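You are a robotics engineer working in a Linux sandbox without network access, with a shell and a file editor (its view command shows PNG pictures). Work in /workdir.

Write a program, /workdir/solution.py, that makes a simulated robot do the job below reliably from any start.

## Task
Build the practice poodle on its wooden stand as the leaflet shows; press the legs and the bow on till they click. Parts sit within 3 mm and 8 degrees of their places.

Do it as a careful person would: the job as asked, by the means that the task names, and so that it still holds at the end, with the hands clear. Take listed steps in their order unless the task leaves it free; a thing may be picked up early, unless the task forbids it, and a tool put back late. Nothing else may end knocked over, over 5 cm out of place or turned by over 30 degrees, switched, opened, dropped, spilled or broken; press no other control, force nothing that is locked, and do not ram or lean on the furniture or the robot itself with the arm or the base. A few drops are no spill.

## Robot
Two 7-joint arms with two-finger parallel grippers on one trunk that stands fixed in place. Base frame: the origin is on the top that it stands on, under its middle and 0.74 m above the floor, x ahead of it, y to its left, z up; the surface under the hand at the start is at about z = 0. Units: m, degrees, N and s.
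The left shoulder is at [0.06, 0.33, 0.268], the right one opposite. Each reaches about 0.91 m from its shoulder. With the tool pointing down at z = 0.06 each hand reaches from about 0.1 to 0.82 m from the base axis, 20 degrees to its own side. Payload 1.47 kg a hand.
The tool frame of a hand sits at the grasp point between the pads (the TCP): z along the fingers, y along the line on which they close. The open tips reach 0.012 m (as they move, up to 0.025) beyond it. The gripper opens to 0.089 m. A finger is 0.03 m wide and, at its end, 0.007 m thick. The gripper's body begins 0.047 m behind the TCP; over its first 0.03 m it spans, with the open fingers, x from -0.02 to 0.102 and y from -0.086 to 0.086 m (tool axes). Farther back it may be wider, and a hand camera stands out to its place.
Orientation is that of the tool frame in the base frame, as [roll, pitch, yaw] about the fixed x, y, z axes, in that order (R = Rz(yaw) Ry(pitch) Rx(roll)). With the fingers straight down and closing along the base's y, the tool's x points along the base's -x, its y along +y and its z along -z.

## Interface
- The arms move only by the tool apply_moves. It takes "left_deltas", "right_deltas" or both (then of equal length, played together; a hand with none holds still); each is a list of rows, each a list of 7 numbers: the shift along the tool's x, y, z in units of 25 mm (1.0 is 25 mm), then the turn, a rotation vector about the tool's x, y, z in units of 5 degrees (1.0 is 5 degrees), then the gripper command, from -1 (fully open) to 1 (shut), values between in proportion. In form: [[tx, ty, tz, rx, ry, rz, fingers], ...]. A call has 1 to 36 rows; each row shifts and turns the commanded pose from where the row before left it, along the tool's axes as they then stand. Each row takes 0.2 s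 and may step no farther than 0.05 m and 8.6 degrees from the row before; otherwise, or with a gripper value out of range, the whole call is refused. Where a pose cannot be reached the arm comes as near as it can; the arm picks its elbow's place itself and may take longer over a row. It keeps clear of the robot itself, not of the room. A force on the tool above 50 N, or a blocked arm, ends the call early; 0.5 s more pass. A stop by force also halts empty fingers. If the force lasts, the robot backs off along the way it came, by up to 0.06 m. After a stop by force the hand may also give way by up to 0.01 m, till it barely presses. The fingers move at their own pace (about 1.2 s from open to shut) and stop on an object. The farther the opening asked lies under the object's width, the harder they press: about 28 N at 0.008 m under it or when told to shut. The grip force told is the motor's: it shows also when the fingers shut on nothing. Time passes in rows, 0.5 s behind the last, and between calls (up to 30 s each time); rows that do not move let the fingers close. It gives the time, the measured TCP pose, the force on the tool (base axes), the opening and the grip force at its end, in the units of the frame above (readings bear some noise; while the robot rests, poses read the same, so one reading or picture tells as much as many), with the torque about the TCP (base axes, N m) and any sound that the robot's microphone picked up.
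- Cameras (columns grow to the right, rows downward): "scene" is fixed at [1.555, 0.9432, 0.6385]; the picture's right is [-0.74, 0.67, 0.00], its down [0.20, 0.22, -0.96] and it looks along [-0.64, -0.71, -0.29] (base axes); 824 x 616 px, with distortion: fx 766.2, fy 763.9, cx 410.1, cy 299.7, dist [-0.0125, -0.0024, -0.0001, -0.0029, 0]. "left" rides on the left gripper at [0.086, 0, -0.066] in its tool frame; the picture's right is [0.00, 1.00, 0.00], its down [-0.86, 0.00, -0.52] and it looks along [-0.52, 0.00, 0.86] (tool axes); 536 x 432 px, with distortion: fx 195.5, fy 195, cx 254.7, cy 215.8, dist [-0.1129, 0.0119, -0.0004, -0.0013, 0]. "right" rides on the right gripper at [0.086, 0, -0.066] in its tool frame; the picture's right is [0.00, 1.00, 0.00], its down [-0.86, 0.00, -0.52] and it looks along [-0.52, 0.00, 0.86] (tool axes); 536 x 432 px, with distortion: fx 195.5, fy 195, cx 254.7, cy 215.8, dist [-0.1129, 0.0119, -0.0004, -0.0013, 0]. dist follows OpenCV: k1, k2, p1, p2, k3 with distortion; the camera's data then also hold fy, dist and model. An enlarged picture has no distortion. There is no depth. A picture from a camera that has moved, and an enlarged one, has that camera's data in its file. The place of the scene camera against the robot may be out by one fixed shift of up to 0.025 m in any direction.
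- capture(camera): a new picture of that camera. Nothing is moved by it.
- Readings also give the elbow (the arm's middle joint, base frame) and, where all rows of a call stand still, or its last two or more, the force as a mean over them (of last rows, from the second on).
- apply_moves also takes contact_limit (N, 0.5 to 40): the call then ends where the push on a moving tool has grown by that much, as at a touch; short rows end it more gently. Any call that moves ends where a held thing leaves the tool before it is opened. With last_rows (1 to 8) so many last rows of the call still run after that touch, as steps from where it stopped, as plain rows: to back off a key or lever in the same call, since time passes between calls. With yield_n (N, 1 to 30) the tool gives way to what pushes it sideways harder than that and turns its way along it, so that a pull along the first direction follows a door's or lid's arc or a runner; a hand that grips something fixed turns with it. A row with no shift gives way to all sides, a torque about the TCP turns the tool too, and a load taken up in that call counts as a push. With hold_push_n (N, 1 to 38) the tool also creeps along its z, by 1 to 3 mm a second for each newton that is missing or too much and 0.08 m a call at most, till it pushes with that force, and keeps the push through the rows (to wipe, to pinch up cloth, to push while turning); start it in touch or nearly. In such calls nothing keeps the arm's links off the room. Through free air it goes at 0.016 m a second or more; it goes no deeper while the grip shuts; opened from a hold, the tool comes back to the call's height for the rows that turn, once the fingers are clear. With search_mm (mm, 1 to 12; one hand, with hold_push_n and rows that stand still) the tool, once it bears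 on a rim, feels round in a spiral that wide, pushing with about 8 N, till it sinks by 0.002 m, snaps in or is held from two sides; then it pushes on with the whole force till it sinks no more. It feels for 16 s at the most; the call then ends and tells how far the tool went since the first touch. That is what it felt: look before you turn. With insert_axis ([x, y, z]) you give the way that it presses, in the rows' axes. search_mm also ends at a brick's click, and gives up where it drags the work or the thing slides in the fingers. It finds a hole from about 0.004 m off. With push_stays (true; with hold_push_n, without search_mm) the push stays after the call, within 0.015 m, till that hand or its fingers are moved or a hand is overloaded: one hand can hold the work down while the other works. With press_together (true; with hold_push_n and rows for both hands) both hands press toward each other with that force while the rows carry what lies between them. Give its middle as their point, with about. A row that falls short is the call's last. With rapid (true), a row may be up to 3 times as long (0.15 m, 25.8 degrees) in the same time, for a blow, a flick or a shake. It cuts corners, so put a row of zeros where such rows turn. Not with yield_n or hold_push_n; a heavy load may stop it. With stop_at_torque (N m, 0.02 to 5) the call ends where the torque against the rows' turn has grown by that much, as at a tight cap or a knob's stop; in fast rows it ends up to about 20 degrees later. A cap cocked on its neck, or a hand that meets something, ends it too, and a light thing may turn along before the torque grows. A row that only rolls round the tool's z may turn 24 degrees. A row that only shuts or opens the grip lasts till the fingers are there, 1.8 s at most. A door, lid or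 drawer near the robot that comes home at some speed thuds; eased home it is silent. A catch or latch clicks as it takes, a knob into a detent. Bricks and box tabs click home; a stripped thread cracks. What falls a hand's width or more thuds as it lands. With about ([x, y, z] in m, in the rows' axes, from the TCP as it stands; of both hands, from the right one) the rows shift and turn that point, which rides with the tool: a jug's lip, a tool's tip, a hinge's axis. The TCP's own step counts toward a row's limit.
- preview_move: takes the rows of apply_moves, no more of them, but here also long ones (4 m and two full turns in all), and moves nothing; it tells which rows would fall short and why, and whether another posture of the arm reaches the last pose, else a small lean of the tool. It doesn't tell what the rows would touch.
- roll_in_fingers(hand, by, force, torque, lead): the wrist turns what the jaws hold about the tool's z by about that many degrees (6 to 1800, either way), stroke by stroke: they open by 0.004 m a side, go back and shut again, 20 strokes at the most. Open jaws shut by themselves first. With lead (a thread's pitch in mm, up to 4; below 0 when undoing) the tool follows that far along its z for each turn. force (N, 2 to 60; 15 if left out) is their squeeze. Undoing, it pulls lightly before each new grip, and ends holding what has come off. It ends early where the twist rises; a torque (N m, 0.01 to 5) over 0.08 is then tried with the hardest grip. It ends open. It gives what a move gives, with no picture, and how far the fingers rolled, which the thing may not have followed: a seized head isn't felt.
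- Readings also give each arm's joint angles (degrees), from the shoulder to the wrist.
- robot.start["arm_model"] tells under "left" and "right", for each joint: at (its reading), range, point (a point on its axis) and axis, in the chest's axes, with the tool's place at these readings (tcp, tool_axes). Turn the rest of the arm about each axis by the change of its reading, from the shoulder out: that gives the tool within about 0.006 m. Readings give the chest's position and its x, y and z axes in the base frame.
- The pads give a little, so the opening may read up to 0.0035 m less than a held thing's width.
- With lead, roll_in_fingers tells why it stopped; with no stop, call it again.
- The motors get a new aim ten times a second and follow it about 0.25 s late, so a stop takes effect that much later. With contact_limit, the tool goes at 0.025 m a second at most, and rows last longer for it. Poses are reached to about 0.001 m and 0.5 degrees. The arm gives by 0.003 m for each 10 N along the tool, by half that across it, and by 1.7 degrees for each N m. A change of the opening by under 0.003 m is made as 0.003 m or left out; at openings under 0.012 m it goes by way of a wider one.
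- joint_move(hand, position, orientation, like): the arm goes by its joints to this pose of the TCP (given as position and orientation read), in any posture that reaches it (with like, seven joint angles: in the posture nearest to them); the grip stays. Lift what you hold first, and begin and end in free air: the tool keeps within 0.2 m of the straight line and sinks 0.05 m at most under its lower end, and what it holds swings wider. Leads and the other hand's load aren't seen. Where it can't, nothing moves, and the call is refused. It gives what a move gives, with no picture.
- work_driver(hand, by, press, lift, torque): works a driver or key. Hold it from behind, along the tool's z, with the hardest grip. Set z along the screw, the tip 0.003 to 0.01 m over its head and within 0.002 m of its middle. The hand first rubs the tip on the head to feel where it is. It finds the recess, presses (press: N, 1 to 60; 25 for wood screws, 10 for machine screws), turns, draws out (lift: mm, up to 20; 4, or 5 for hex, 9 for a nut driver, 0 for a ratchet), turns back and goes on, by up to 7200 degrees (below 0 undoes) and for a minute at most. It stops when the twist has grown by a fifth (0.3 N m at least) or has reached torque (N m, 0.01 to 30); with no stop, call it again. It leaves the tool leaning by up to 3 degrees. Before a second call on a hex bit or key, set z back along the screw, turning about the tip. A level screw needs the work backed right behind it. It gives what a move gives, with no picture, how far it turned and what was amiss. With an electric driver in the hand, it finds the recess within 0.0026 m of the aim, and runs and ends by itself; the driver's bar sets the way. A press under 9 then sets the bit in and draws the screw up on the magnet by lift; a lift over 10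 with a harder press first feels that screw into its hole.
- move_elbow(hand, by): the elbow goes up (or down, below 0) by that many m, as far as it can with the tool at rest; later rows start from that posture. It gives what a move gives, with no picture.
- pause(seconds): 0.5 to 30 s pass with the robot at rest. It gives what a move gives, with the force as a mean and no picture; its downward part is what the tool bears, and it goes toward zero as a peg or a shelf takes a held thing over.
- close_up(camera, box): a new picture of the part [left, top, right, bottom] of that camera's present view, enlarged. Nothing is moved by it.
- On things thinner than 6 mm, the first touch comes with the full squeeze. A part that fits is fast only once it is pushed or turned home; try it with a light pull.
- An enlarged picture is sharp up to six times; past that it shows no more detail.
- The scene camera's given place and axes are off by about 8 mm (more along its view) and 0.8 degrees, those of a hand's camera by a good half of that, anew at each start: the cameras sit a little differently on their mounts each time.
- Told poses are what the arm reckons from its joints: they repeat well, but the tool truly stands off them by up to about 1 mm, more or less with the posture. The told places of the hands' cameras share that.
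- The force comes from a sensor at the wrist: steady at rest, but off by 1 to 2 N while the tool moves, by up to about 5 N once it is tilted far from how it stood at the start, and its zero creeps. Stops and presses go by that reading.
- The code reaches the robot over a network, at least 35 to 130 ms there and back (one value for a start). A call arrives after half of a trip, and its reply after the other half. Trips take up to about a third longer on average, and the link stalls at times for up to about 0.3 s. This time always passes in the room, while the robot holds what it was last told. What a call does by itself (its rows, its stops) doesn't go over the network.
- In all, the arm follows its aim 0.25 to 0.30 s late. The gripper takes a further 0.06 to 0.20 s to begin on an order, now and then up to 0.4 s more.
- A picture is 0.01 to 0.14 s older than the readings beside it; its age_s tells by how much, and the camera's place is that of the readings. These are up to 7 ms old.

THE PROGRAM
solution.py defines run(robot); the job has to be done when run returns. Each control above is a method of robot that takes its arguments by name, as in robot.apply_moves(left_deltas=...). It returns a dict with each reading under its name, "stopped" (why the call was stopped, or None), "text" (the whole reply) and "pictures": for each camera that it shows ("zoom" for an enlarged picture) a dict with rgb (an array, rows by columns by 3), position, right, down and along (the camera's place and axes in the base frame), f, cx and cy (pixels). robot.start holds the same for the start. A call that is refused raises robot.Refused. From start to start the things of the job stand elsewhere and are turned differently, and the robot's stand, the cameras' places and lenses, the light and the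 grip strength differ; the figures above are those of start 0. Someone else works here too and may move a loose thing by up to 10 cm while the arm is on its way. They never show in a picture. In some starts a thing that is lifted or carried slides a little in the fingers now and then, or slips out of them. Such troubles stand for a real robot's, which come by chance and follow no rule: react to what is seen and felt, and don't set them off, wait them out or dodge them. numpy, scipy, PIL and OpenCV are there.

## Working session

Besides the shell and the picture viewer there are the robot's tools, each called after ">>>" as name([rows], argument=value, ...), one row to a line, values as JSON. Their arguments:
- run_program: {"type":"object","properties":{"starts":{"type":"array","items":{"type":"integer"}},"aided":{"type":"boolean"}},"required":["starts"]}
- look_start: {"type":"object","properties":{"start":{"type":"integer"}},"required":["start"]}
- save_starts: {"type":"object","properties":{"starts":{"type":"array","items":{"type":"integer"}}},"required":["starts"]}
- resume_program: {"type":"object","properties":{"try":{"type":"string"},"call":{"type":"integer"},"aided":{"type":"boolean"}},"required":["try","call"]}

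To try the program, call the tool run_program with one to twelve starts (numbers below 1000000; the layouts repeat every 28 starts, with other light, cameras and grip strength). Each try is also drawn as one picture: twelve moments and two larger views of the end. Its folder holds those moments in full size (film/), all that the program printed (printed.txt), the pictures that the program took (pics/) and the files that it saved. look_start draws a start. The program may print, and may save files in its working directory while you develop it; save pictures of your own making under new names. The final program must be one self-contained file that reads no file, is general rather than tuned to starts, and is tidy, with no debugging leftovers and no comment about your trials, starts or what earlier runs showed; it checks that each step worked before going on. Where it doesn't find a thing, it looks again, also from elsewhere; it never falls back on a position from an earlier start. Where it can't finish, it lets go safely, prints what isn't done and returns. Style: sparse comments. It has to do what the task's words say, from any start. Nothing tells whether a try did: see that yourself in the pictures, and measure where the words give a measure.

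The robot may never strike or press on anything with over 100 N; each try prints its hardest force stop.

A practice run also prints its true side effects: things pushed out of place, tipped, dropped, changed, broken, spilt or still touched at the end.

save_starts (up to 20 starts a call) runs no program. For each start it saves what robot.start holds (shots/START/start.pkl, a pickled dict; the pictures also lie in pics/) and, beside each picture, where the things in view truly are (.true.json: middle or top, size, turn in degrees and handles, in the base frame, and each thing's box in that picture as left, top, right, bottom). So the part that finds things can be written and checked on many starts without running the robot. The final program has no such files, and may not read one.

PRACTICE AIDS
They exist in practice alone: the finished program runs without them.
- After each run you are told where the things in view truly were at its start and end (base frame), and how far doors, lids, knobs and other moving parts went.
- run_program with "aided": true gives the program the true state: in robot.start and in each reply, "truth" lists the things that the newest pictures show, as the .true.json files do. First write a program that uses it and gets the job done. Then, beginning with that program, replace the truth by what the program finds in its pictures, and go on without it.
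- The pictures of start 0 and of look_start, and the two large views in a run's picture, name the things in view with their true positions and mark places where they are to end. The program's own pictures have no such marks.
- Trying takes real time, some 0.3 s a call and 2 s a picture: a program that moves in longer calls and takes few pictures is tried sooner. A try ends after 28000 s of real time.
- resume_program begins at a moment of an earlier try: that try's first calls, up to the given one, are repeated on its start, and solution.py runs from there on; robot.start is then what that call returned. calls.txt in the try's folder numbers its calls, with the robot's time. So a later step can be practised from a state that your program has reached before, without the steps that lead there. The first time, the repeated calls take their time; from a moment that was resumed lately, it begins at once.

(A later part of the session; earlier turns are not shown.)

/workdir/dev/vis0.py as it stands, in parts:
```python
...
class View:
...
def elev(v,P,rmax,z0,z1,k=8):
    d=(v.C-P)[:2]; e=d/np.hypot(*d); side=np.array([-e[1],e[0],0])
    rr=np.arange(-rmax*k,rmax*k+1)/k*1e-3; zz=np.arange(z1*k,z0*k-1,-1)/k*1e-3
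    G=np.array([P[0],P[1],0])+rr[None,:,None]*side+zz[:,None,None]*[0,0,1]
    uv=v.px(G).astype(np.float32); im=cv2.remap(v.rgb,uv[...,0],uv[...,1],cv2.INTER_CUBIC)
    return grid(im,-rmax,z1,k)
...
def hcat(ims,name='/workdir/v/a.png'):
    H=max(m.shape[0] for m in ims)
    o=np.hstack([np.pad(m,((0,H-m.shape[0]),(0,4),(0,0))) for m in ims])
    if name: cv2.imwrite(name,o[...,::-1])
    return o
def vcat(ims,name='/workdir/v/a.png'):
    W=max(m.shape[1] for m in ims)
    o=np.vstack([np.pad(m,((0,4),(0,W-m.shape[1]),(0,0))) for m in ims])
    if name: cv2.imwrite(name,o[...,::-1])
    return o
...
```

>>> run_program(starts=[6], aided=true)

```text
start 6: the program ran to its end; ended at 26 s after 40 calls; force stops 0; side effects: none; picture: runs/008_start6/film.png
truly, at the start (base frame, m): poodle stand middle [0.411, 0.02, 0.019], turned 128.0 degrees; ankle pompom middle [0.728, -0.222, 0.018], turned 132.0 degrees; ankle pompom middle [0.691, -0.181, 0.018], turned 132.0 degrees; ankle pompom middle [0.655, -0.14, 0.018], turned 132.0 degrees; ankle pompom middle [0.618, -0.099, 0.018], turned 132.0 degrees; poodle body middle [0.581, -0.267, 0.064], turned 132.0 degrees; hip rosette middle [0.681, -0.264, 0.014], turned 132.0 degrees; hip rosette middle [0.641, -0.22, 0.014], turned 132.0 degrees; poodle tail middle [0.57, -0.143, 0.032], turned 132.0 degrees; tail pompom middle [0.605, -0.179, 0.02], turned 132.0 degrees; neck ruff middle [0.372, 0.241, 0.016], turned 131.0 degrees; poodle collar middle [0.172, 0.356, 0.006], turned -9.0 degrees; poodle head middle [0.218, 0.128, 0.041], turned 131.0 degrees; poodle ear middle [0.296, 0.161, 0.025], turned 131.0 degrees; poodle ear middle [0.296, 0.244, 0.025], turned 41.0 degrees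; topknot middle [0.158, 0.217, 0.015], turned 72.0 degrees
truly, at the end (base frame, m): poodle stand middle [0.411, 0.02, 0.019], turned 128.0 degrees; ankle pompom middle [0.728, -0.222, 0.018], turned 132.0 degrees; ankle pompom middle [0.691, -0.181, 0.018], turned 132.0 degrees; ankle pompom middle [0.655, -0.14, 0.018], turned 132.0 degrees; ankle pompom middle [0.618, -0.099, 0.018], turned 132.0 degrees; poodle body middle [0.581, -0.267, 0.064], turned 132.0 degrees; hip rosette middle [0.681, -0.264, 0.014], turned 132.0 degrees; hip rosette middle [0.641, -0.22, 0.014], turned 132.0 degrees; poodle tail middle [0.57, -0.143, 0.032], turned 132.0 degrees; tail pompom middle [0.605, -0.179, 0.02], turned 132.0 degrees; neck ruff middle [0.372, 0.241, 0.016], turned 131.0 degrees; poodle collar middle [0.172, 0.356, 0.006], turned -9.0 degrees; poodle head middle [0.218, 0.128, 0.041], turned 131.0 degrees; poodle ear middle [0.296, 0.161, 0.025], turned 131.0 degrees; poodle ear middle [0.296, 0.244, 0.025], turned 41.0 degrees; topknot middle [0.158, 0.217, 0.015], turned 72.0 degrees
l short: row 8, 9 (row 8: the arm would meet the robot's body; short by 0.014 m and 0.0 degrees; no clear posture reaches the last pose from here)
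-50 0 -20 0.035 every row is in reach
-50 0 -20 0.15 every row is in reach
-50 0 -20 0.28 every row is in reach
-50 170 30 0.035 left hand would fall short: row 9 (row 9: the arm would meet the robot's body; short by 0.018 m and 0.0 degrees; no clear posture reaches the last pose from here; it does with the tool turned by [5.0, 13.0, 5.0] degrees about the base axes)
-50 170 30 0.15 left hand would fall short: row 9 (row 9: the arm would meet the robot's body; short by 0.02 m and 0.0 degrees; no clear posture reaches the last pose from here; it does with the tool turned by [5.0, 13.0, 5.0] degrees about the base axes)
-50 170 30 0.28 every row is in reach
R 0.035 right hand would fall short: row 1, 2, 3 (row 1: joint 7 at its end (1 is at the shoulder); short by 0.179 m and 53.0 degrees; no clear posture reaches the last pose from here; it does with the tool turned by [21.0, 21.0, 0.0] degrees about the base axes)
R 0.12 right hand would fall short: row 1, 2, 3 (row 1: joint 7 at its end (1 is at the shoulder); short by 0.179 m and 53.0 degrees; no clear posture reaches the last pose from here; it does with the tool turned by [11.0, 11.0, 0.0] degrees about the base axes)
jm left [0.36 0.2  0.3 ] err mm [ 0.2 -0.1 -0.1] [0.2 0.  0. ] None t 11.9 1.6 [ -7. -33.   0. 144.  45.  80.  71.] 0.0 [-5.5, -33.5, -0.8, 144.2, 45.0, 79.4, 71.1]
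jm right [ 0.36 -0.12  0.26] err mm [ 0.1  0.  -0.2] [-0.2 -0.1 -0.3] None t 17.2 4.5 [ 35. -21.   0. 133.   0.  68. -55.] 0.0 [34.1, -21.1, 0.9, 132.6, 0.1, 68.6, -54.8]
zoom hand 3.92 times;  766.4 264.9 -11.6 [ 0.0856  0.0006 -0.0664] [-5.176e-01  6.000e-04  8.557e-01] [ 0.e+00  1.e+00 -7.e-04] 1.6
zoom hand 3.92 times;  766.4 264.9 -11.6 [ 0.0856  0.0006 -0.0664] [-5.176e-01  6.000e-04  8.557e-01] [ 0.e+00  1.e+00 -7.e-04] 0.7
zoom hand 3.92 times;  766.4 264.9 -11.6 [ 0.0856  0.0006 -0.0664] [-5.176e-01  6.000e-04  8.557e-01] [ 0.e+00  1.e+00 -7.e-04] 0.6
jm right [ 0.36 -0.12  0.26] err mm [0.1 0.1 0. ] [ 0.   0.2 -0.2] None t 24.1 2.2 [ 35. -21.   0. 133.   0.  68.  35.] 0.0 [32.8, -21.1, 1.9, 132.5, 0.8, 68.7, 34.5]
zoom hand 3.92 times;  766.4 264.9 -11.6 [ 0.0856  0.0006 -0.0664] [-5.176e-01  6.000e-04  8.557e-01] [ 0.e+00  1.e+00 -7.e-04] 0.7
zoom hand 2.10 times;  411.1 264.9 20.6 [ 0.0856  0.0006 -0.0664] [-5.176e-01  6.000e-04  8.557e-01] [-1.e-04  1.e+00 -6.e-04] 0.9
```

```bash
cd /workdir && ls . dev runs && cat dev/x0.py && cat dev/vis0.py && cat dev/mont.py
```

```text
.:
dev
pics
runs
shots
solution.py
start0
v

dev:
cal4.npy
cal7left.npy
cal7right.npy
mont.py
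vis0.py
x0.py

runs:
003_start4
004_start4
005_start4
006_start7
007_start7
008_start6
import numpy as np, time, pickle
from scipy.spatial.transform import Rotation as Rot
def Rof(o): return Rot.from_euler('xyz',o,degrees=True).as_matrix()
DOWN=np.diag([-1.,1,-1])
def Rz(a): return Rot.from_euler('z',a,degrees=True).as_matrix()
def Ry(a): return Rot.from_euler('y',a,degrees=True).as_matrix()
def Rx(a): return Rot.from_euler('x',a,degrees=True).as_matrix()
class Bot:
    def __init__(s,robot):
        s.r=robot; s.st=dict(robot.start); s.g={'left':-1,'right':-1}; s.log=[]
    def pose(s,h): return np.array(s.st[h+'_position']),Rof(s.st[h+'_orientation'])
    def rows(s,h,p,R,step=0.04,ang=8):
        p0,R0=s.pose(h)
        rv=Rot.from_matrix(R0.T@R).as_rotvec()
        n=int(max(1,np.ceil(np.linalg.norm(p-p0)/step),np.ceil(np.degrees(np.linalg.norm(rv))/ang)))
        out=[]
        for i in range(n):
            Ri=R0@Rot.from_rotvec(rv*i/n).as_matrix()
            out.append([*(Ri.T@(p-p0)/n/0.025),*(np.degrees(rv)/n/5),s.g[h]])
        return [[float(v) for v in r] for r in out]
    def go(s,h,p,R,step=0.04,**k):
        p=np.array(p,float)
        rows=s.rows(h,p,R,step)+[[0]*6+[s.g[h]]]
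        t=time.time()
        for i in range(0,len(rows),36):
            r=s.r.apply_moves(**{h+'_deltas':rows[i:i+36]},**k)
            s.st.update(r)
        p1,R1=s.pose(h)
        print('go',h,np.round(p,4),'err mm',np.round((p1-p)*1e3,1),np.round(np.degrees(Rot.from_matrix(R1@R.T).as_rotvec()),2),r['stopped'],'F',r[h+'_force'],'pics',list(r.get('pictures',{})),'t',r['clock'],round(time.time()-t,1),r[h+'_joint angles'])
        return r
    def zoom(s,h,P,half,tag=''):
        p,R=s.pose(h)
        c=s.r.start['pictures'][h]
        C=p+R@np.array([0.086,0,-0.066]); A=R@np.array([[0,1,0],[-0.856,0,-0.517],[-0.517,0,0.856]]).T
        q=A.T@(np.array(P)-C); x,y=q[:2]/q[2]; r2=x*x+y*y; d=1+c['dist'][0]*r2+c['dist'][1]*r2*r2
        u,v=c['cx']+c['f']*x*d,c['cy']+c['fy']*y*d
        t=time.time()
        r=s.r.close_up(camera=h,box=[max(0,u-half),max(0,v-half*0.8),min(536,u+half),min(432,v+half*0.8)])
        z=r['pictures']['zoom']
        print('zoom',tag,r['text'][:12],z['f'],z['cx'],z['cy'],np.round(R.T@(z['position']-p),4),np.round(R.T@z['along'],4),np.round(R.T@z['right'],4),round(time.time()-t,1))
        s.log.append(dict(tag=tag,h=h,p=p,R=R,**z))
        pickle.dump(s.log,open('log.pkl','wb'))
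        return z
    def view(s,h,P,yaw,elev,dist):
        # camera looks at P from a distance, at the given elevation; tool stays within 31 deg of it
        A=Rz(yaw)@Ry(-(59-elev))@DOWN
        look=A@np.array([-0.517,0,0.856])
        C=np.array(P)-look*dist
        return s.go(h,C-A@np.array([0.086,0,-0.066]),A)
def fk(m,q):
    R=np.eye(3); t=np.zeros(3); ax=[]; pt=[]
    for a,p,d in zip(m['axis'],m['point'],np.radians(np.array(q)-m['at'])):
        a=np.array(a)/np.linalg.norm(a); p=np.array(p)
        ax.append(R@a); pt.append(R@p+t)
        Ri=Rot.from_rotvec(a*d).as_matrix()
        t=t+R@(p-Ri@p); R=R@Ri
    return R@np.array(m['tcp'])+t+[0,0,0.268],R@np.array(m['tool_axes']).T,np.array(ax),np.array(pt)+[0,0,0.268]
def ik(m,p,R,q0):
    q=np.array(q0,float); lo,hi=np.array(m['range']).T
    for it in range(80):
        p1,R1,ax,pt=fk(m,q)
        e=np.r_[p-p1,Rot.from_matrix(R@R1.T).as_rotvec()*0.3]
        J=np.vstack([np.cross(ax,p1-pt).T,ax.T*0.3])
        J=np.vstack([J,[0,0,0.02,0,0,0,0]]); e=np.r_[e,-0.02*np.radians(q[2])]
        dq=np.degrees(np.linalg.solve(J.T@J+1e-5*np.eye(7),J.T@e))
        q=q+dq*min(1,20/max(1e-9,abs(dq).max()))
        q[6]=(q[6]+180)%360-180
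        q=np.clip(q,lo,hi)
    return q,np.linalg.norm(e[:6])
def jm(s,h,p,R):
    m=s.r.start['arm_model'][h]
    q,e=ik(m,np.array(p),R,[0,10,0,90,0,80,0])
    t=time.time()
    r=s.r.joint_move(hand=h,position=[float(v) for v in p],orientation=[float(v) for v in Rot.from_matrix(R).as_euler('xyz',degrees=True)],like=[float(v) for v in q])
    s.st.update(r); p1,R1=s.pose(h)
    print('jm',h,np.round(p,4),'err mm',np.round((p1-p)*1e3,1),np.round(np.degrees(Rot.from_matrix(R1@R.T).as_rotvec()),2),r['stopped'],'t',r['clock'],round(time.time()-t,1),np.round(q),round(e,4),r[h+'_joint angles'])
    return r
Bot.jm=jm
import numpy as np, cv2, pickle
from scipy.spatial.transform import Rotation as Rot
from scipy.optimize import least_squares
class View:
    def __init__(s,z,cal=None):
        s.rgb=z['rgb']; s.f=z['f']; s.c=np.array([z['cx'],z['cy']])
        A=np.array([z['right'],z['down'],z['along']]).T
        u,_,vt=np.linalg.svd(A); s.A0=u@vt; s.C0=np.array(z['position']); s.setcal(np.zeros(6) if cal is None else cal); s.T=None
    def setcal(s,cal):
        s.C=s.C0+s.A0@cal[:3]; s.A=s.A0@Rot.from_rotvec(cal[3:]).as_matrix()
    def px(s,P):
        q=(np.asarray(P)-s.C)@s.A
        return q[...,:2]/q[...,2:]*s.f+s.c
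    def ray(s,uv):
        uv=np.asarray(uv,float); return np.concatenate([(uv-s.c)/s.f,np.ones(uv.shape[:-1]+(1,))],-1)@s.A.T
    def at(s,uv,z):
        d=s.ray(uv); return s.C+d*((z-s.C[2])/d[...,2:])
    def tensor(s,sig=1.2):
        if s.T is None:
            I=cv2.GaussianBlur(s.rgb.astype(np.float32),(0,0),sig)
            gx=cv2.Sobel(I,cv2.CV_32F,1,0)/8; gy=cv2.Sobel(I,cv2.CV_32F,0,1)/8
            s.T=np.dstack([(gx*gx).sum(2),(gx*gy).sum(2),(gy*gy).sum(2)])
        return s.T
def circle(P,r,dz,n=32):
    a=np.arange(n)*2*np.pi/n
    return P+np.c_[r*np.cos(a),r*np.sin(a),np.full(n,dz)],np.c_[-np.sin(a),np.cos(a),np.zeros(n)]
def pin_edges(v,P,r,c,h):
    p1,t1=circle(P,r-c,0); p2,t2=circle(P,r,-c)
    d=(v.C-P); ang=np.degrees(np.arctan2(np.hypot(*d[:2]),d[2])); e=d[:2]/np.hypot(*d[:2])
    keep=((p2-P)[:,:2]@e/r>-0.7) | (ang<40)
    side=np.array([-e[1],e[0],0])*r
    n=int(2+12*np.sin(np.radians(ang)))
    zz=np.linspace(-c,-h,n)[:,None]*[0,0,1]
    p3=np.vstack([P+side+zz,P-side+zz]); t3=np.tile([0,0,1.],(2*n,1))
    return np.vstack([p1,p2[keep],p3]),np.vstack([t1,t2[keep],t3])
def match(v,pts,tan,w):
    uv=v.px(pts); t=v.px(pts+tan*1e-4)-uv; t/=np.linalg.norm(t,axis=1)[:,None]+1e-12
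    T=v.tensor(); S=np.zeros((2*w+1,2*w+1))
    for (u,vv),(tx,ty) in zip(uv,t):
        W=cv2.getRectSubPix(T[...,0],(2*w+1,2*w+1),(u,vv)),cv2.getRectSubPix(T[...,1],(2*w+1,2*w+1),(u,vv)),cv2.getRectSubPix(T[...,2],(2*w+1,2*w+1),(u,vv))
        gn=np.maximum(W[0]*ty*ty-2*W[1]*tx*ty+W[2]*tx*tx,0); gt=np.maximum(W[0]+W[2]-gn,0)
        S+=(gn+1)**.25-(gt+1)**.25
    S/=len(uv)
    j,i=np.unravel_index(S[1:-1,1:-1].argmax(),(2*w-1,2*w-1)); j+=1;i+=1
    sub=lambda a,b,c:0.5*(a-c)/(a-2*b+c)
    return np.array([i-w+sub(*S[j,i-1:i+2]),j-w+sub(*S[j-1:j+2,i])]),S[j,i]
def fit_pin(v,P,r,c,h,w=50):
    P=np.array(P,float)
    for ww in (w,4):
        d,sc=match(v,*pin_edges(v,P,r,c,h),ww)
        uv=v.px(P)+d; P=v.at(uv,P[2])
    return P,uv,sc
def tri(views,uvs):
    M=np.zeros((3,3));b=np.zeros(3)
    for v,uv in zip(views,uvs):
        d=v.ray(uv); d/=np.linalg.norm(d); Q=np.eye(3)-np.outer(d,d); M+=Q;b+=Q@v.C
    return np.linalg.solve(M,b)
def elev(v,P,rmax,z0,z1,k=8):
    d=(v.C-P)[:2]; e=d/np.hypot(*d); side=np.array([-e[1],e[0],0])
    rr=np.arange(-rmax*k,rmax*k+1)/k*1e-3; zz=np.arange(z1*k,z0*k-1,-1)/k*1e-3
    G=np.array([P[0],P[1],0])+rr[None,:,None]*side+zz[:,None,None]*[0,0,1]
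    uv=v.px(G).astype(np.float32); im=cv2.remap(v.rgb,uv[...,0],uv[...,1],cv2.INTER_CUBIC)
    return grid(im,-rmax,z1,k)
def grid(im,x0,z1,k):
    o=im.copy()
    for x in range(int(np.ceil(x0/5))*5,int(x0+im.shape[1]/k)+1,5): cv2.line(o,(int((x-x0)*k),0),(int((x-x0)*k),im.shape[0]),(0,255,0) if x%10==0 else (255,255,0),1)
    for z in range(int(z1//5)*5,int(z1-im.shape[0]/k)-1,-5): cv2.line(o,(0,int((z1-z)*k)),(im.shape[1],int((z1-z)*k)),(0,255,0) if z%10==0 else (255,255,0),1)
    im=cv2.addWeighted(im,0.7,o,0.3,0)
    for z in range(int(z1//10)*10,int(z1-im.shape[0]/k)-1,-10): cv2.putText(im,str(z),(0,int((z1-z)*k)-1),0,0.4,(255,255,0))
    for x in range(int(np.ceil(x0/10))*10,int(x0+im.shape[1]/k)+1,10): cv2.putText(im,str(x),(int((x-x0)*k),10),0,0.4,(255,255,0))
    return im
def plan(v,P,yaw,z,hx,hy,k=8):
    a=np.radians(yaw); ex=np.array([np.cos(a),np.sin(a),0]); ey=np.array([-np.sin(a),np.cos(a),0])
    G=np.array([P[0],P[1],z])+(np.arange(-hx*k,hx*k+1)/k*1e-3)[None,:,None]*ex+(np.arange(hy*k,-hy*k-1,-1)/k*1e-3)[:,None,None]*ey
    uv=v.px(G).astype(np.float32); return grid(cv2.remap(v.rgb,uv[...,0],uv[...,1],cv2.INTER_CUBIC),-hx,hy,k)
def hcat(ims,name='/workdir/v/a.png'):
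    H=max(m.shape[0] for m in ims)
    o=np.hstack([np.pad(m,((0,H-m.shape[0]),(0,4),(0,0))) for m in ims])
    if name: cv2.imwrite(name,o[...,::-1])
    return o
def vcat(ims,name='/workdir/v/a.png'):
    W=max(m.shape[1] for m in ims)
    o=np.vstack([np.pad(m,((0,4),(0,W-m.shape[1]),(0,0))) for m in ims])
    if name: cv2.imwrite(name,o[...,::-1])
    return o
def calibrate(V,S,yaw):
    a=np.radians(yaw); ex=np.array([np.cos(a),np.sin(a),0]); ey=np.array([-np.sin(a),np.cos(a),0])
    pins=np.array([np.array(S)+ex*i*0.048+ey*j*0.02 for i in(-1,1) for j in(-1,1)])
    cal=np.zeros(6)
    for it in range(2):
        obs=[]
        for v in V:
            v.setcal(cal)
            for k,P in enumerate(pins):
                u=v.px(P)
                if 25<u[0]<510 and 25<u[1]<410:
                    _,uv,sc=fit_pin(v,P,0.004,0.0012,0.018,45 if it==0 else 10); obs.append((v,k,uv,sc))
        def res(x):
            for v in V: v.setcal(x[:6])
            P=x[6:].reshape(4,3)
            return np.r_[np.concatenate([(v.px(P[k])-uv)/v.f*np.linalg.norm(v.C-P[k])*1e3 for v,k,uv,sc in obs]),(P[:,2].mean()-0.038)*1e4]
        r=least_squares(res,np.r_[cal,pins.ravel()],loss='soft_l1',f_scale=0.3,x_scale=1e-3); cal=r.x[:6]; pins=r.x[6:].reshape(4,3)
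    return cal,pins,r.fun[:-1].reshape(-1,2),obs
import sys
from PIL import Image, ImageDraw
def mont(files,out,cols=3,scale=1.0):
    ims=[Image.open(f).convert('RGB') for f in files]
    W=int(max(m.size[0] for m in ims)*scale); H=int(max(m.size[1] for m in ims)*scale)
    o=Image.new('RGB',(W*cols,H*((len(ims)+cols-1)//cols)))
    for i,m in enumerate(ims):
        m=m.resize((int(m.size[0]*scale),int(m.size[1]*scale)),Image.LANCZOS)
        ImageDraw.Draw(m).text((3,3),files[i].split('/')[-1],fill=(255,255,0))
        o.paste(m,((i%cols)*W,(i//cols)*H))
    o.save(out)
if __name__=='__main__':
    mont(sys.argv[3:],'/workdir/v/a.png',int(sys.argv[1]),float(sys.argv[2]))
```

```bash
cd /workdir && cat solution.py | tail -60 && cat runs/008_start6/printed.txt | cut -c1-220 | head -80 && ls runs/008_start6 runs/008_start6/pics
```

```text
    for a,p,d in zip(m['axis'],m['point'],np.radians(np.array(q)-m['at'])):
        a=np.array(a)/np.linalg.norm(a); p=np.array(p)
        ax.append(R@a); pt.append(R@p+t)
        Ri=Rot.from_rotvec(a*d).as_matrix()
        t=t+R@(p-Ri@p); R=R@Ri
    return R@np.array(m['tcp'])+t+[0,0,0.268],R@np.array(m['tool_axes']).T,np.array(ax),np.array(pt)+[0,0,0.268]
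def ik(m,p,R,q0):
    q=np.array(q0,float); lo,hi=np.array(m['range']).T
    for it in range(80):
        p1,R1,ax,pt=fk(m,q)
        e=np.r_[p-p1,Rot.from_matrix(R@R1.T).as_rotvec()*0.3]
        J=np.vstack([np.cross(ax,p1-pt).T,ax.T*0.3])
        J=np.vstack([J,[0,0,0.02,0,0,0,0]]); e=np.r_[e,-0.02*np.radians(q[2])]
        dq=np.degrees(np.linalg.solve(J.T@J+1e-5*np.eye(7),J.T@e))
        q=q+dq*min(1,20/max(1e-9,abs(dq).max()))
        q[6]=(q[6]+180)%360-180
        q=np.clip(q,lo,hi)
    return q,np.linalg.norm(e[:6])
def jm(s,h,p,R):
    m=s.r.start['arm_model'][h]
    q,e=ik(m,np.array(p),R,[0,10,0,90,0,80,0])
    t=time.time()
    r=s.r.joint_move(hand=h,position=[float(v) for v in p],orientation=[float(v) for v in Rot.from_matrix(R).as_euler('xyz',degrees=True)],like=[float(v) for v in q])
    s.st.update(r); p1,R1=s.pose(h)
    print('jm',h,np.round(p,4),'err mm',np.round((p1-p)*1e3,1),np.round(np.degrees(Rot.from_matrix(R1@R.T).as_rotvec()),2),r['stopped'],'t',r['clock'],round(time.time()-t,1),np.round(q),round(e,4),r[h+'_joint angles'])
    return r
Bot.jm=jm
def F(h,lean=0): return Rz(h)@np.diag([1.,-1,-1])@Ry(lean)
def run(robot):
    b=Bot(robot)
    b.go('right',[0.45,-0.3,0.34],DOWN)
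    b.jm('left',[0.36,0.3,0.2],F(0))
    sh=np.array([0.06,0.33,0])
    p0,R0=b.pose('left')
    def prev(h,way):
        p,R=b.pose(h); rows=[]
        for p1,R1 in way:
            rows.append([float(v) for v in (*(R.T@(p1-p)/0.025),*np.degrees(Rot.from_matrix(R.T@R1).as_rotvec())/5,-1)]); p,R=p1,R1
        r=robot.preview_move(**{h+'_deltas':rows})
        return r
    first=True
    for az in (13,-50):
      for hd,lean in ((0,0),(80,0),(0,-20),(170,30)):
        for z in (0.035,0.15,0.28):
            d=np.array([np.cos(np.radians(az)),np.sin(np.radians(az)),0])
            way=[(sh+d*r+[0,0,z],F(az+hd,lean)) for r in (0.3,0.25,0.22,0.2,0.18,0.16,0.14,0.12,0.1)]
            r=prev('left',way)
            if first: print(r.keys()); first=False
            print(az,hd,lean,z,r['text'][:330].replace('\n',' | '))
    for z in (0.035,0.12):
        r=prev('right',[(np.array([0.45,0,0.3]),F(90)),(np.array([0.3,0.2,0.2]),F(0)),(np.array([0.172,0.356,z]),F(0))]); print('R',z,r['text'][:400])
    b.jm('left',[0.36,0.2,0.3],F(90,-45))
    for hd in (90,0):
        b.jm('right',[0.36,-0.12,0.26],F(hd))
        for w in (0.089,0.04,0.0) if hd==90 else (0.04,):
            b.g['right']=1-2*w/0.089
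            b.st.update(robot.apply_moves(right_deltas=[[0]*6+[b.g['right']]]))
            b.zoom('left',[0.36,-0.12,0.3],65,'hand'); b.log[-1]['other']=b.pose('right'); b.log[-1]['w']=b.st['right_width']
    b.zoom('left',[0.36,-0.12,0.35],110,'hand'); b.log[-1]['other']=b.pose('right')
    pickle.dump(b.log,open('log.pkl','wb'))
go right [ 0.45 -0.3   0.34] err mm [-0.5  0.2 -0.2] [-0.1 -0.   0. ] None F [-0.1, 0.0, 0.2] pics [] t 3.0 2.2 [-31.4, -20.1, 29.6, 115.8, 9.7, 82.0, 175.3]
jm left [0.36 0.3  0.2 ] err mm [-0.1  0.  -0.2] [0.1 0.  0. ] None t 6.9 2.8 [  6. -32.  -0. 151.  -0.  61.   6.] 0.0 [5.2, -32.2, 0.5, 151.0, 0.1, 61.2, 5.6]
dict_keys(['stopped', 'text', 'left hand would fall short', 'truth', 'pictures'])
13 0 0 0.035 left hand would fall short: row 6, 7, 8, 9 (row 6: joint 4 at its end (1 is at the shoulder); short by 0.02 m and 0.0 degrees; no clear posture reaches the last pose from here; it does with the tool turned b
13 0 0 0.15 left hand would fall short: row 8, 9 (row 8: the arm would meet the robot's body; short by 0.009 m and 0.0 degrees; no clear posture reaches the last pose from here; it does with the tool turned by [-3.0, 15.
13 0 0 0.28 every row is in reach
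13 80 0 0.035 left hand would fall short: row 6, 7, 8, 9 (row 6: the arm would meet the robot's body; short by 0.019 m and 0.0 degrees; no clear posture reaches the last pose from here)
13 80 0 0.15 left hand would fall short: row 7, 8, 9 (row 7: the arm would meet the robot's body; short by 0.011 m and 0.0 degrees; no clear posture reaches the last pose from here)
13 80 0 0.28 left hand would fall short: row 8, 9 (row 8: the arm would meet the robot's body; short by 0.006 m and 0.0 degrees; no clear posture reaches the last pose from here)
13 0 -20 0.035 every row is in reach
13 0 -20 0.15 every row is in reach
13 0 -20 0.28 every row is in reach
13 170 30 0.035 left hand would fall short: row 8, 9 (row 8: the arm would meet the robot's body; short by 0.013 m and 0.0 degrees; no clear posture reaches the last pose from here; it does with the tool turned by [-1.0,
13 170 30 0.15 left hand would fall short: row 8, 9 (row 8: the arm would meet the robot's body; short by 0.011 m and 0.0 degrees; no clear posture reaches the last pose from here; it does with the tool turned by [-1.0, 
13 170 30 0.28 every row is in reach
-50 0 0 0.035 left hand would fall short: row 6, 7, 8, 9 (row 6: joint 4 at its end (1 is at the shoulder); short by 0.02 m and 0.0 degrees; no clear posture reaches the last pose from here; it does with the tool turned 
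-50 0 0 0.15 left hand would fall short: row 8, 9 (row 8: the arm would meet the robot's body; short by 0.004 m and 0.0 degrees; no clear posture reaches the last pose from here; it does with the tool turned by [1.0, 15.
-50 0 0 0.28 every row is in reach
-50 80 0 0.035 left hand would fall short: row 6, 7, 8, 9 (row 6: joint 4 at its end (1 is at the shoulder); short by 0.02 m and 0.0 degrees; no clear posture reaches the last pose from here)
-50 80 0 0.15 left hand would fall short: row 7, 8, 9 (row 7: the arm would meet the robot's body; short by 0.01 m and 0.0 degrees; no clear posture reaches the last pose from here)
-50 80 0 0.28 left hand would fall short: row 8, 9 (row 8: the arm would meet the robot's body; short by 0.014 m and 0.0 degrees; no clear posture reaches the last pose from here)
-50 0 -20 0.035 every row is in reach
-50 0 -20 0.15 every row is in reach
-50 0 -20 0.28 every row is in reach
-50 170 30 0.035 left hand would fall short: row 9 (row 9: the arm would meet the robot's body; short by 0.018 m and 0.0 degrees; no clear posture reaches the last pose from here; it does with the tool turned by [5.0, 13
-50 170 30 0.15 left hand would fall short: row 9 (row 9: the arm would meet the robot's body; short by 0.02 m and 0.0 degrees; no clear posture reaches the last pose from here; it does with the tool turned by [5.0, 13.0
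-50 170 30 0.28 every row is in reach
R 0.035 right hand would fall short: row 1, 2, 3 (row 1: joint 7 at its end (1 is at the shoulder); short by 0.179 m and 53.0 degrees; no clear posture reaches the last pose from here; it does with the tool turned by [21
R 0.12 right hand would fall short: row 1, 2, 3 (row 1: joint 7 at its end (1 is at the shoulder); short by 0.179 m and 53.0 degrees; no clear posture reaches the last pose from here; it does with the tool turned by [11.
jm left [0.36 0.2  0.3 ] err mm [ 0.2 -0.1 -0.1] [0.2 0.  0. ] None t 11.9 1.6 [ -7. -33.   0. 144.  45.  80.  71.] 0.0 [-5.5, -33.5, -0.8, 144.2, 45.0, 79.4, 71.1]
jm right [ 0.36 -0.12  0.26] err mm [ 0.1  0.  -0.2] [-0.2 -0.1 -0.3] None t 17.2 4.5 [ 35. -21.   0. 133.   0.  68. -55.] 0.0 [34.1, -21.1, 0.9, 132.6, 0.1, 68.6, -54.8]
zoom hand 3.92 times;  766.4 264.9 -11.6 [ 0.0856  0.0006 -0.0664] [-5.176e-01  6.000e-04  8.557e-01] [ 0.e+00  1.e+00 -7.e-04] 1.6
zoom hand 3.92 times;  766.4 264.9 -11.6 [ 0.0856  0.0006 -0.0664] [-5.176e-01  6.000e-04  8.557e-01] [ 0.e+00  1.e+00 -7.e-04] 0.7
zoom hand 3.92 times;  766.4 264.9 -11.6 [ 0.0856  0.0006 -0.0664] [-5.176e-01  6.000e-04  8.557e-01] [ 0.e+00  1.e+00 -7.e-04] 0.6
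jm right [ 0.36 -0.12  0.26] err mm [0.1 0.1 0. ] [ 0.   0.2 -0.2] None t 24.1 2.2 [ 35. -21.   0. 133.   0.  68.  35.] 0.0 [32.8, -21.1, 1.9, 132.5, 0.8, 68.7, 34.5]
zoom hand 3.92 times;  766.4 264.9 -11.6 [ 0.0856  0.0006 -0.0664] [-5.176e-01  6.000e-04  8.557e-01] [ 0.e+00  1.e+00 -7.e-04] 0.7
zoom hand 2.10 times;  411.1 264.9 20.6 [ 0.0856  0.0006 -0.0664] [-5.176e-01  6.000e-04  8.557e-01] [-1.e-04  1.e+00 -6.e-04] 0.9
runs/008_start6:
calls.txt
film
film.png
log.pkl
pics
printed.txt
solution.py

runs/008_start6/pics:
000_left.json
000_left.png
000_right.json
000_right.png
000_scene.json
000_scene.png
035_zoom.json
035_zoom.png
037_zoom.json
037_zoom.png
039_zoom.json
039_zoom.png
043_zoom.json
043_zoom.png
044_zoom.json
044_zoom.png
```

```bash
cd /workdir && cat > /tmp/a.py <<'E'
import sys; sys.path.insert(0,'dev')
from vis0 import *
L=pickle.load(open('runs/008_start6/log.pkl','rb'))
ims=[]
for e in L[:4]:
    v=View(e); p,R=e['other']; v.C=v.C-[0,0,p[2]]
    print(e.get('w'))
    ims.append(elev(v,[p[0],p[1],0],110,-35,130,k=4))
vcat([hcat(ims[:2],None),hcat(ims[2:],None)])
E
python /tmp/a.py
```

```text
0.0889
0.0396
0.0
0.04
```

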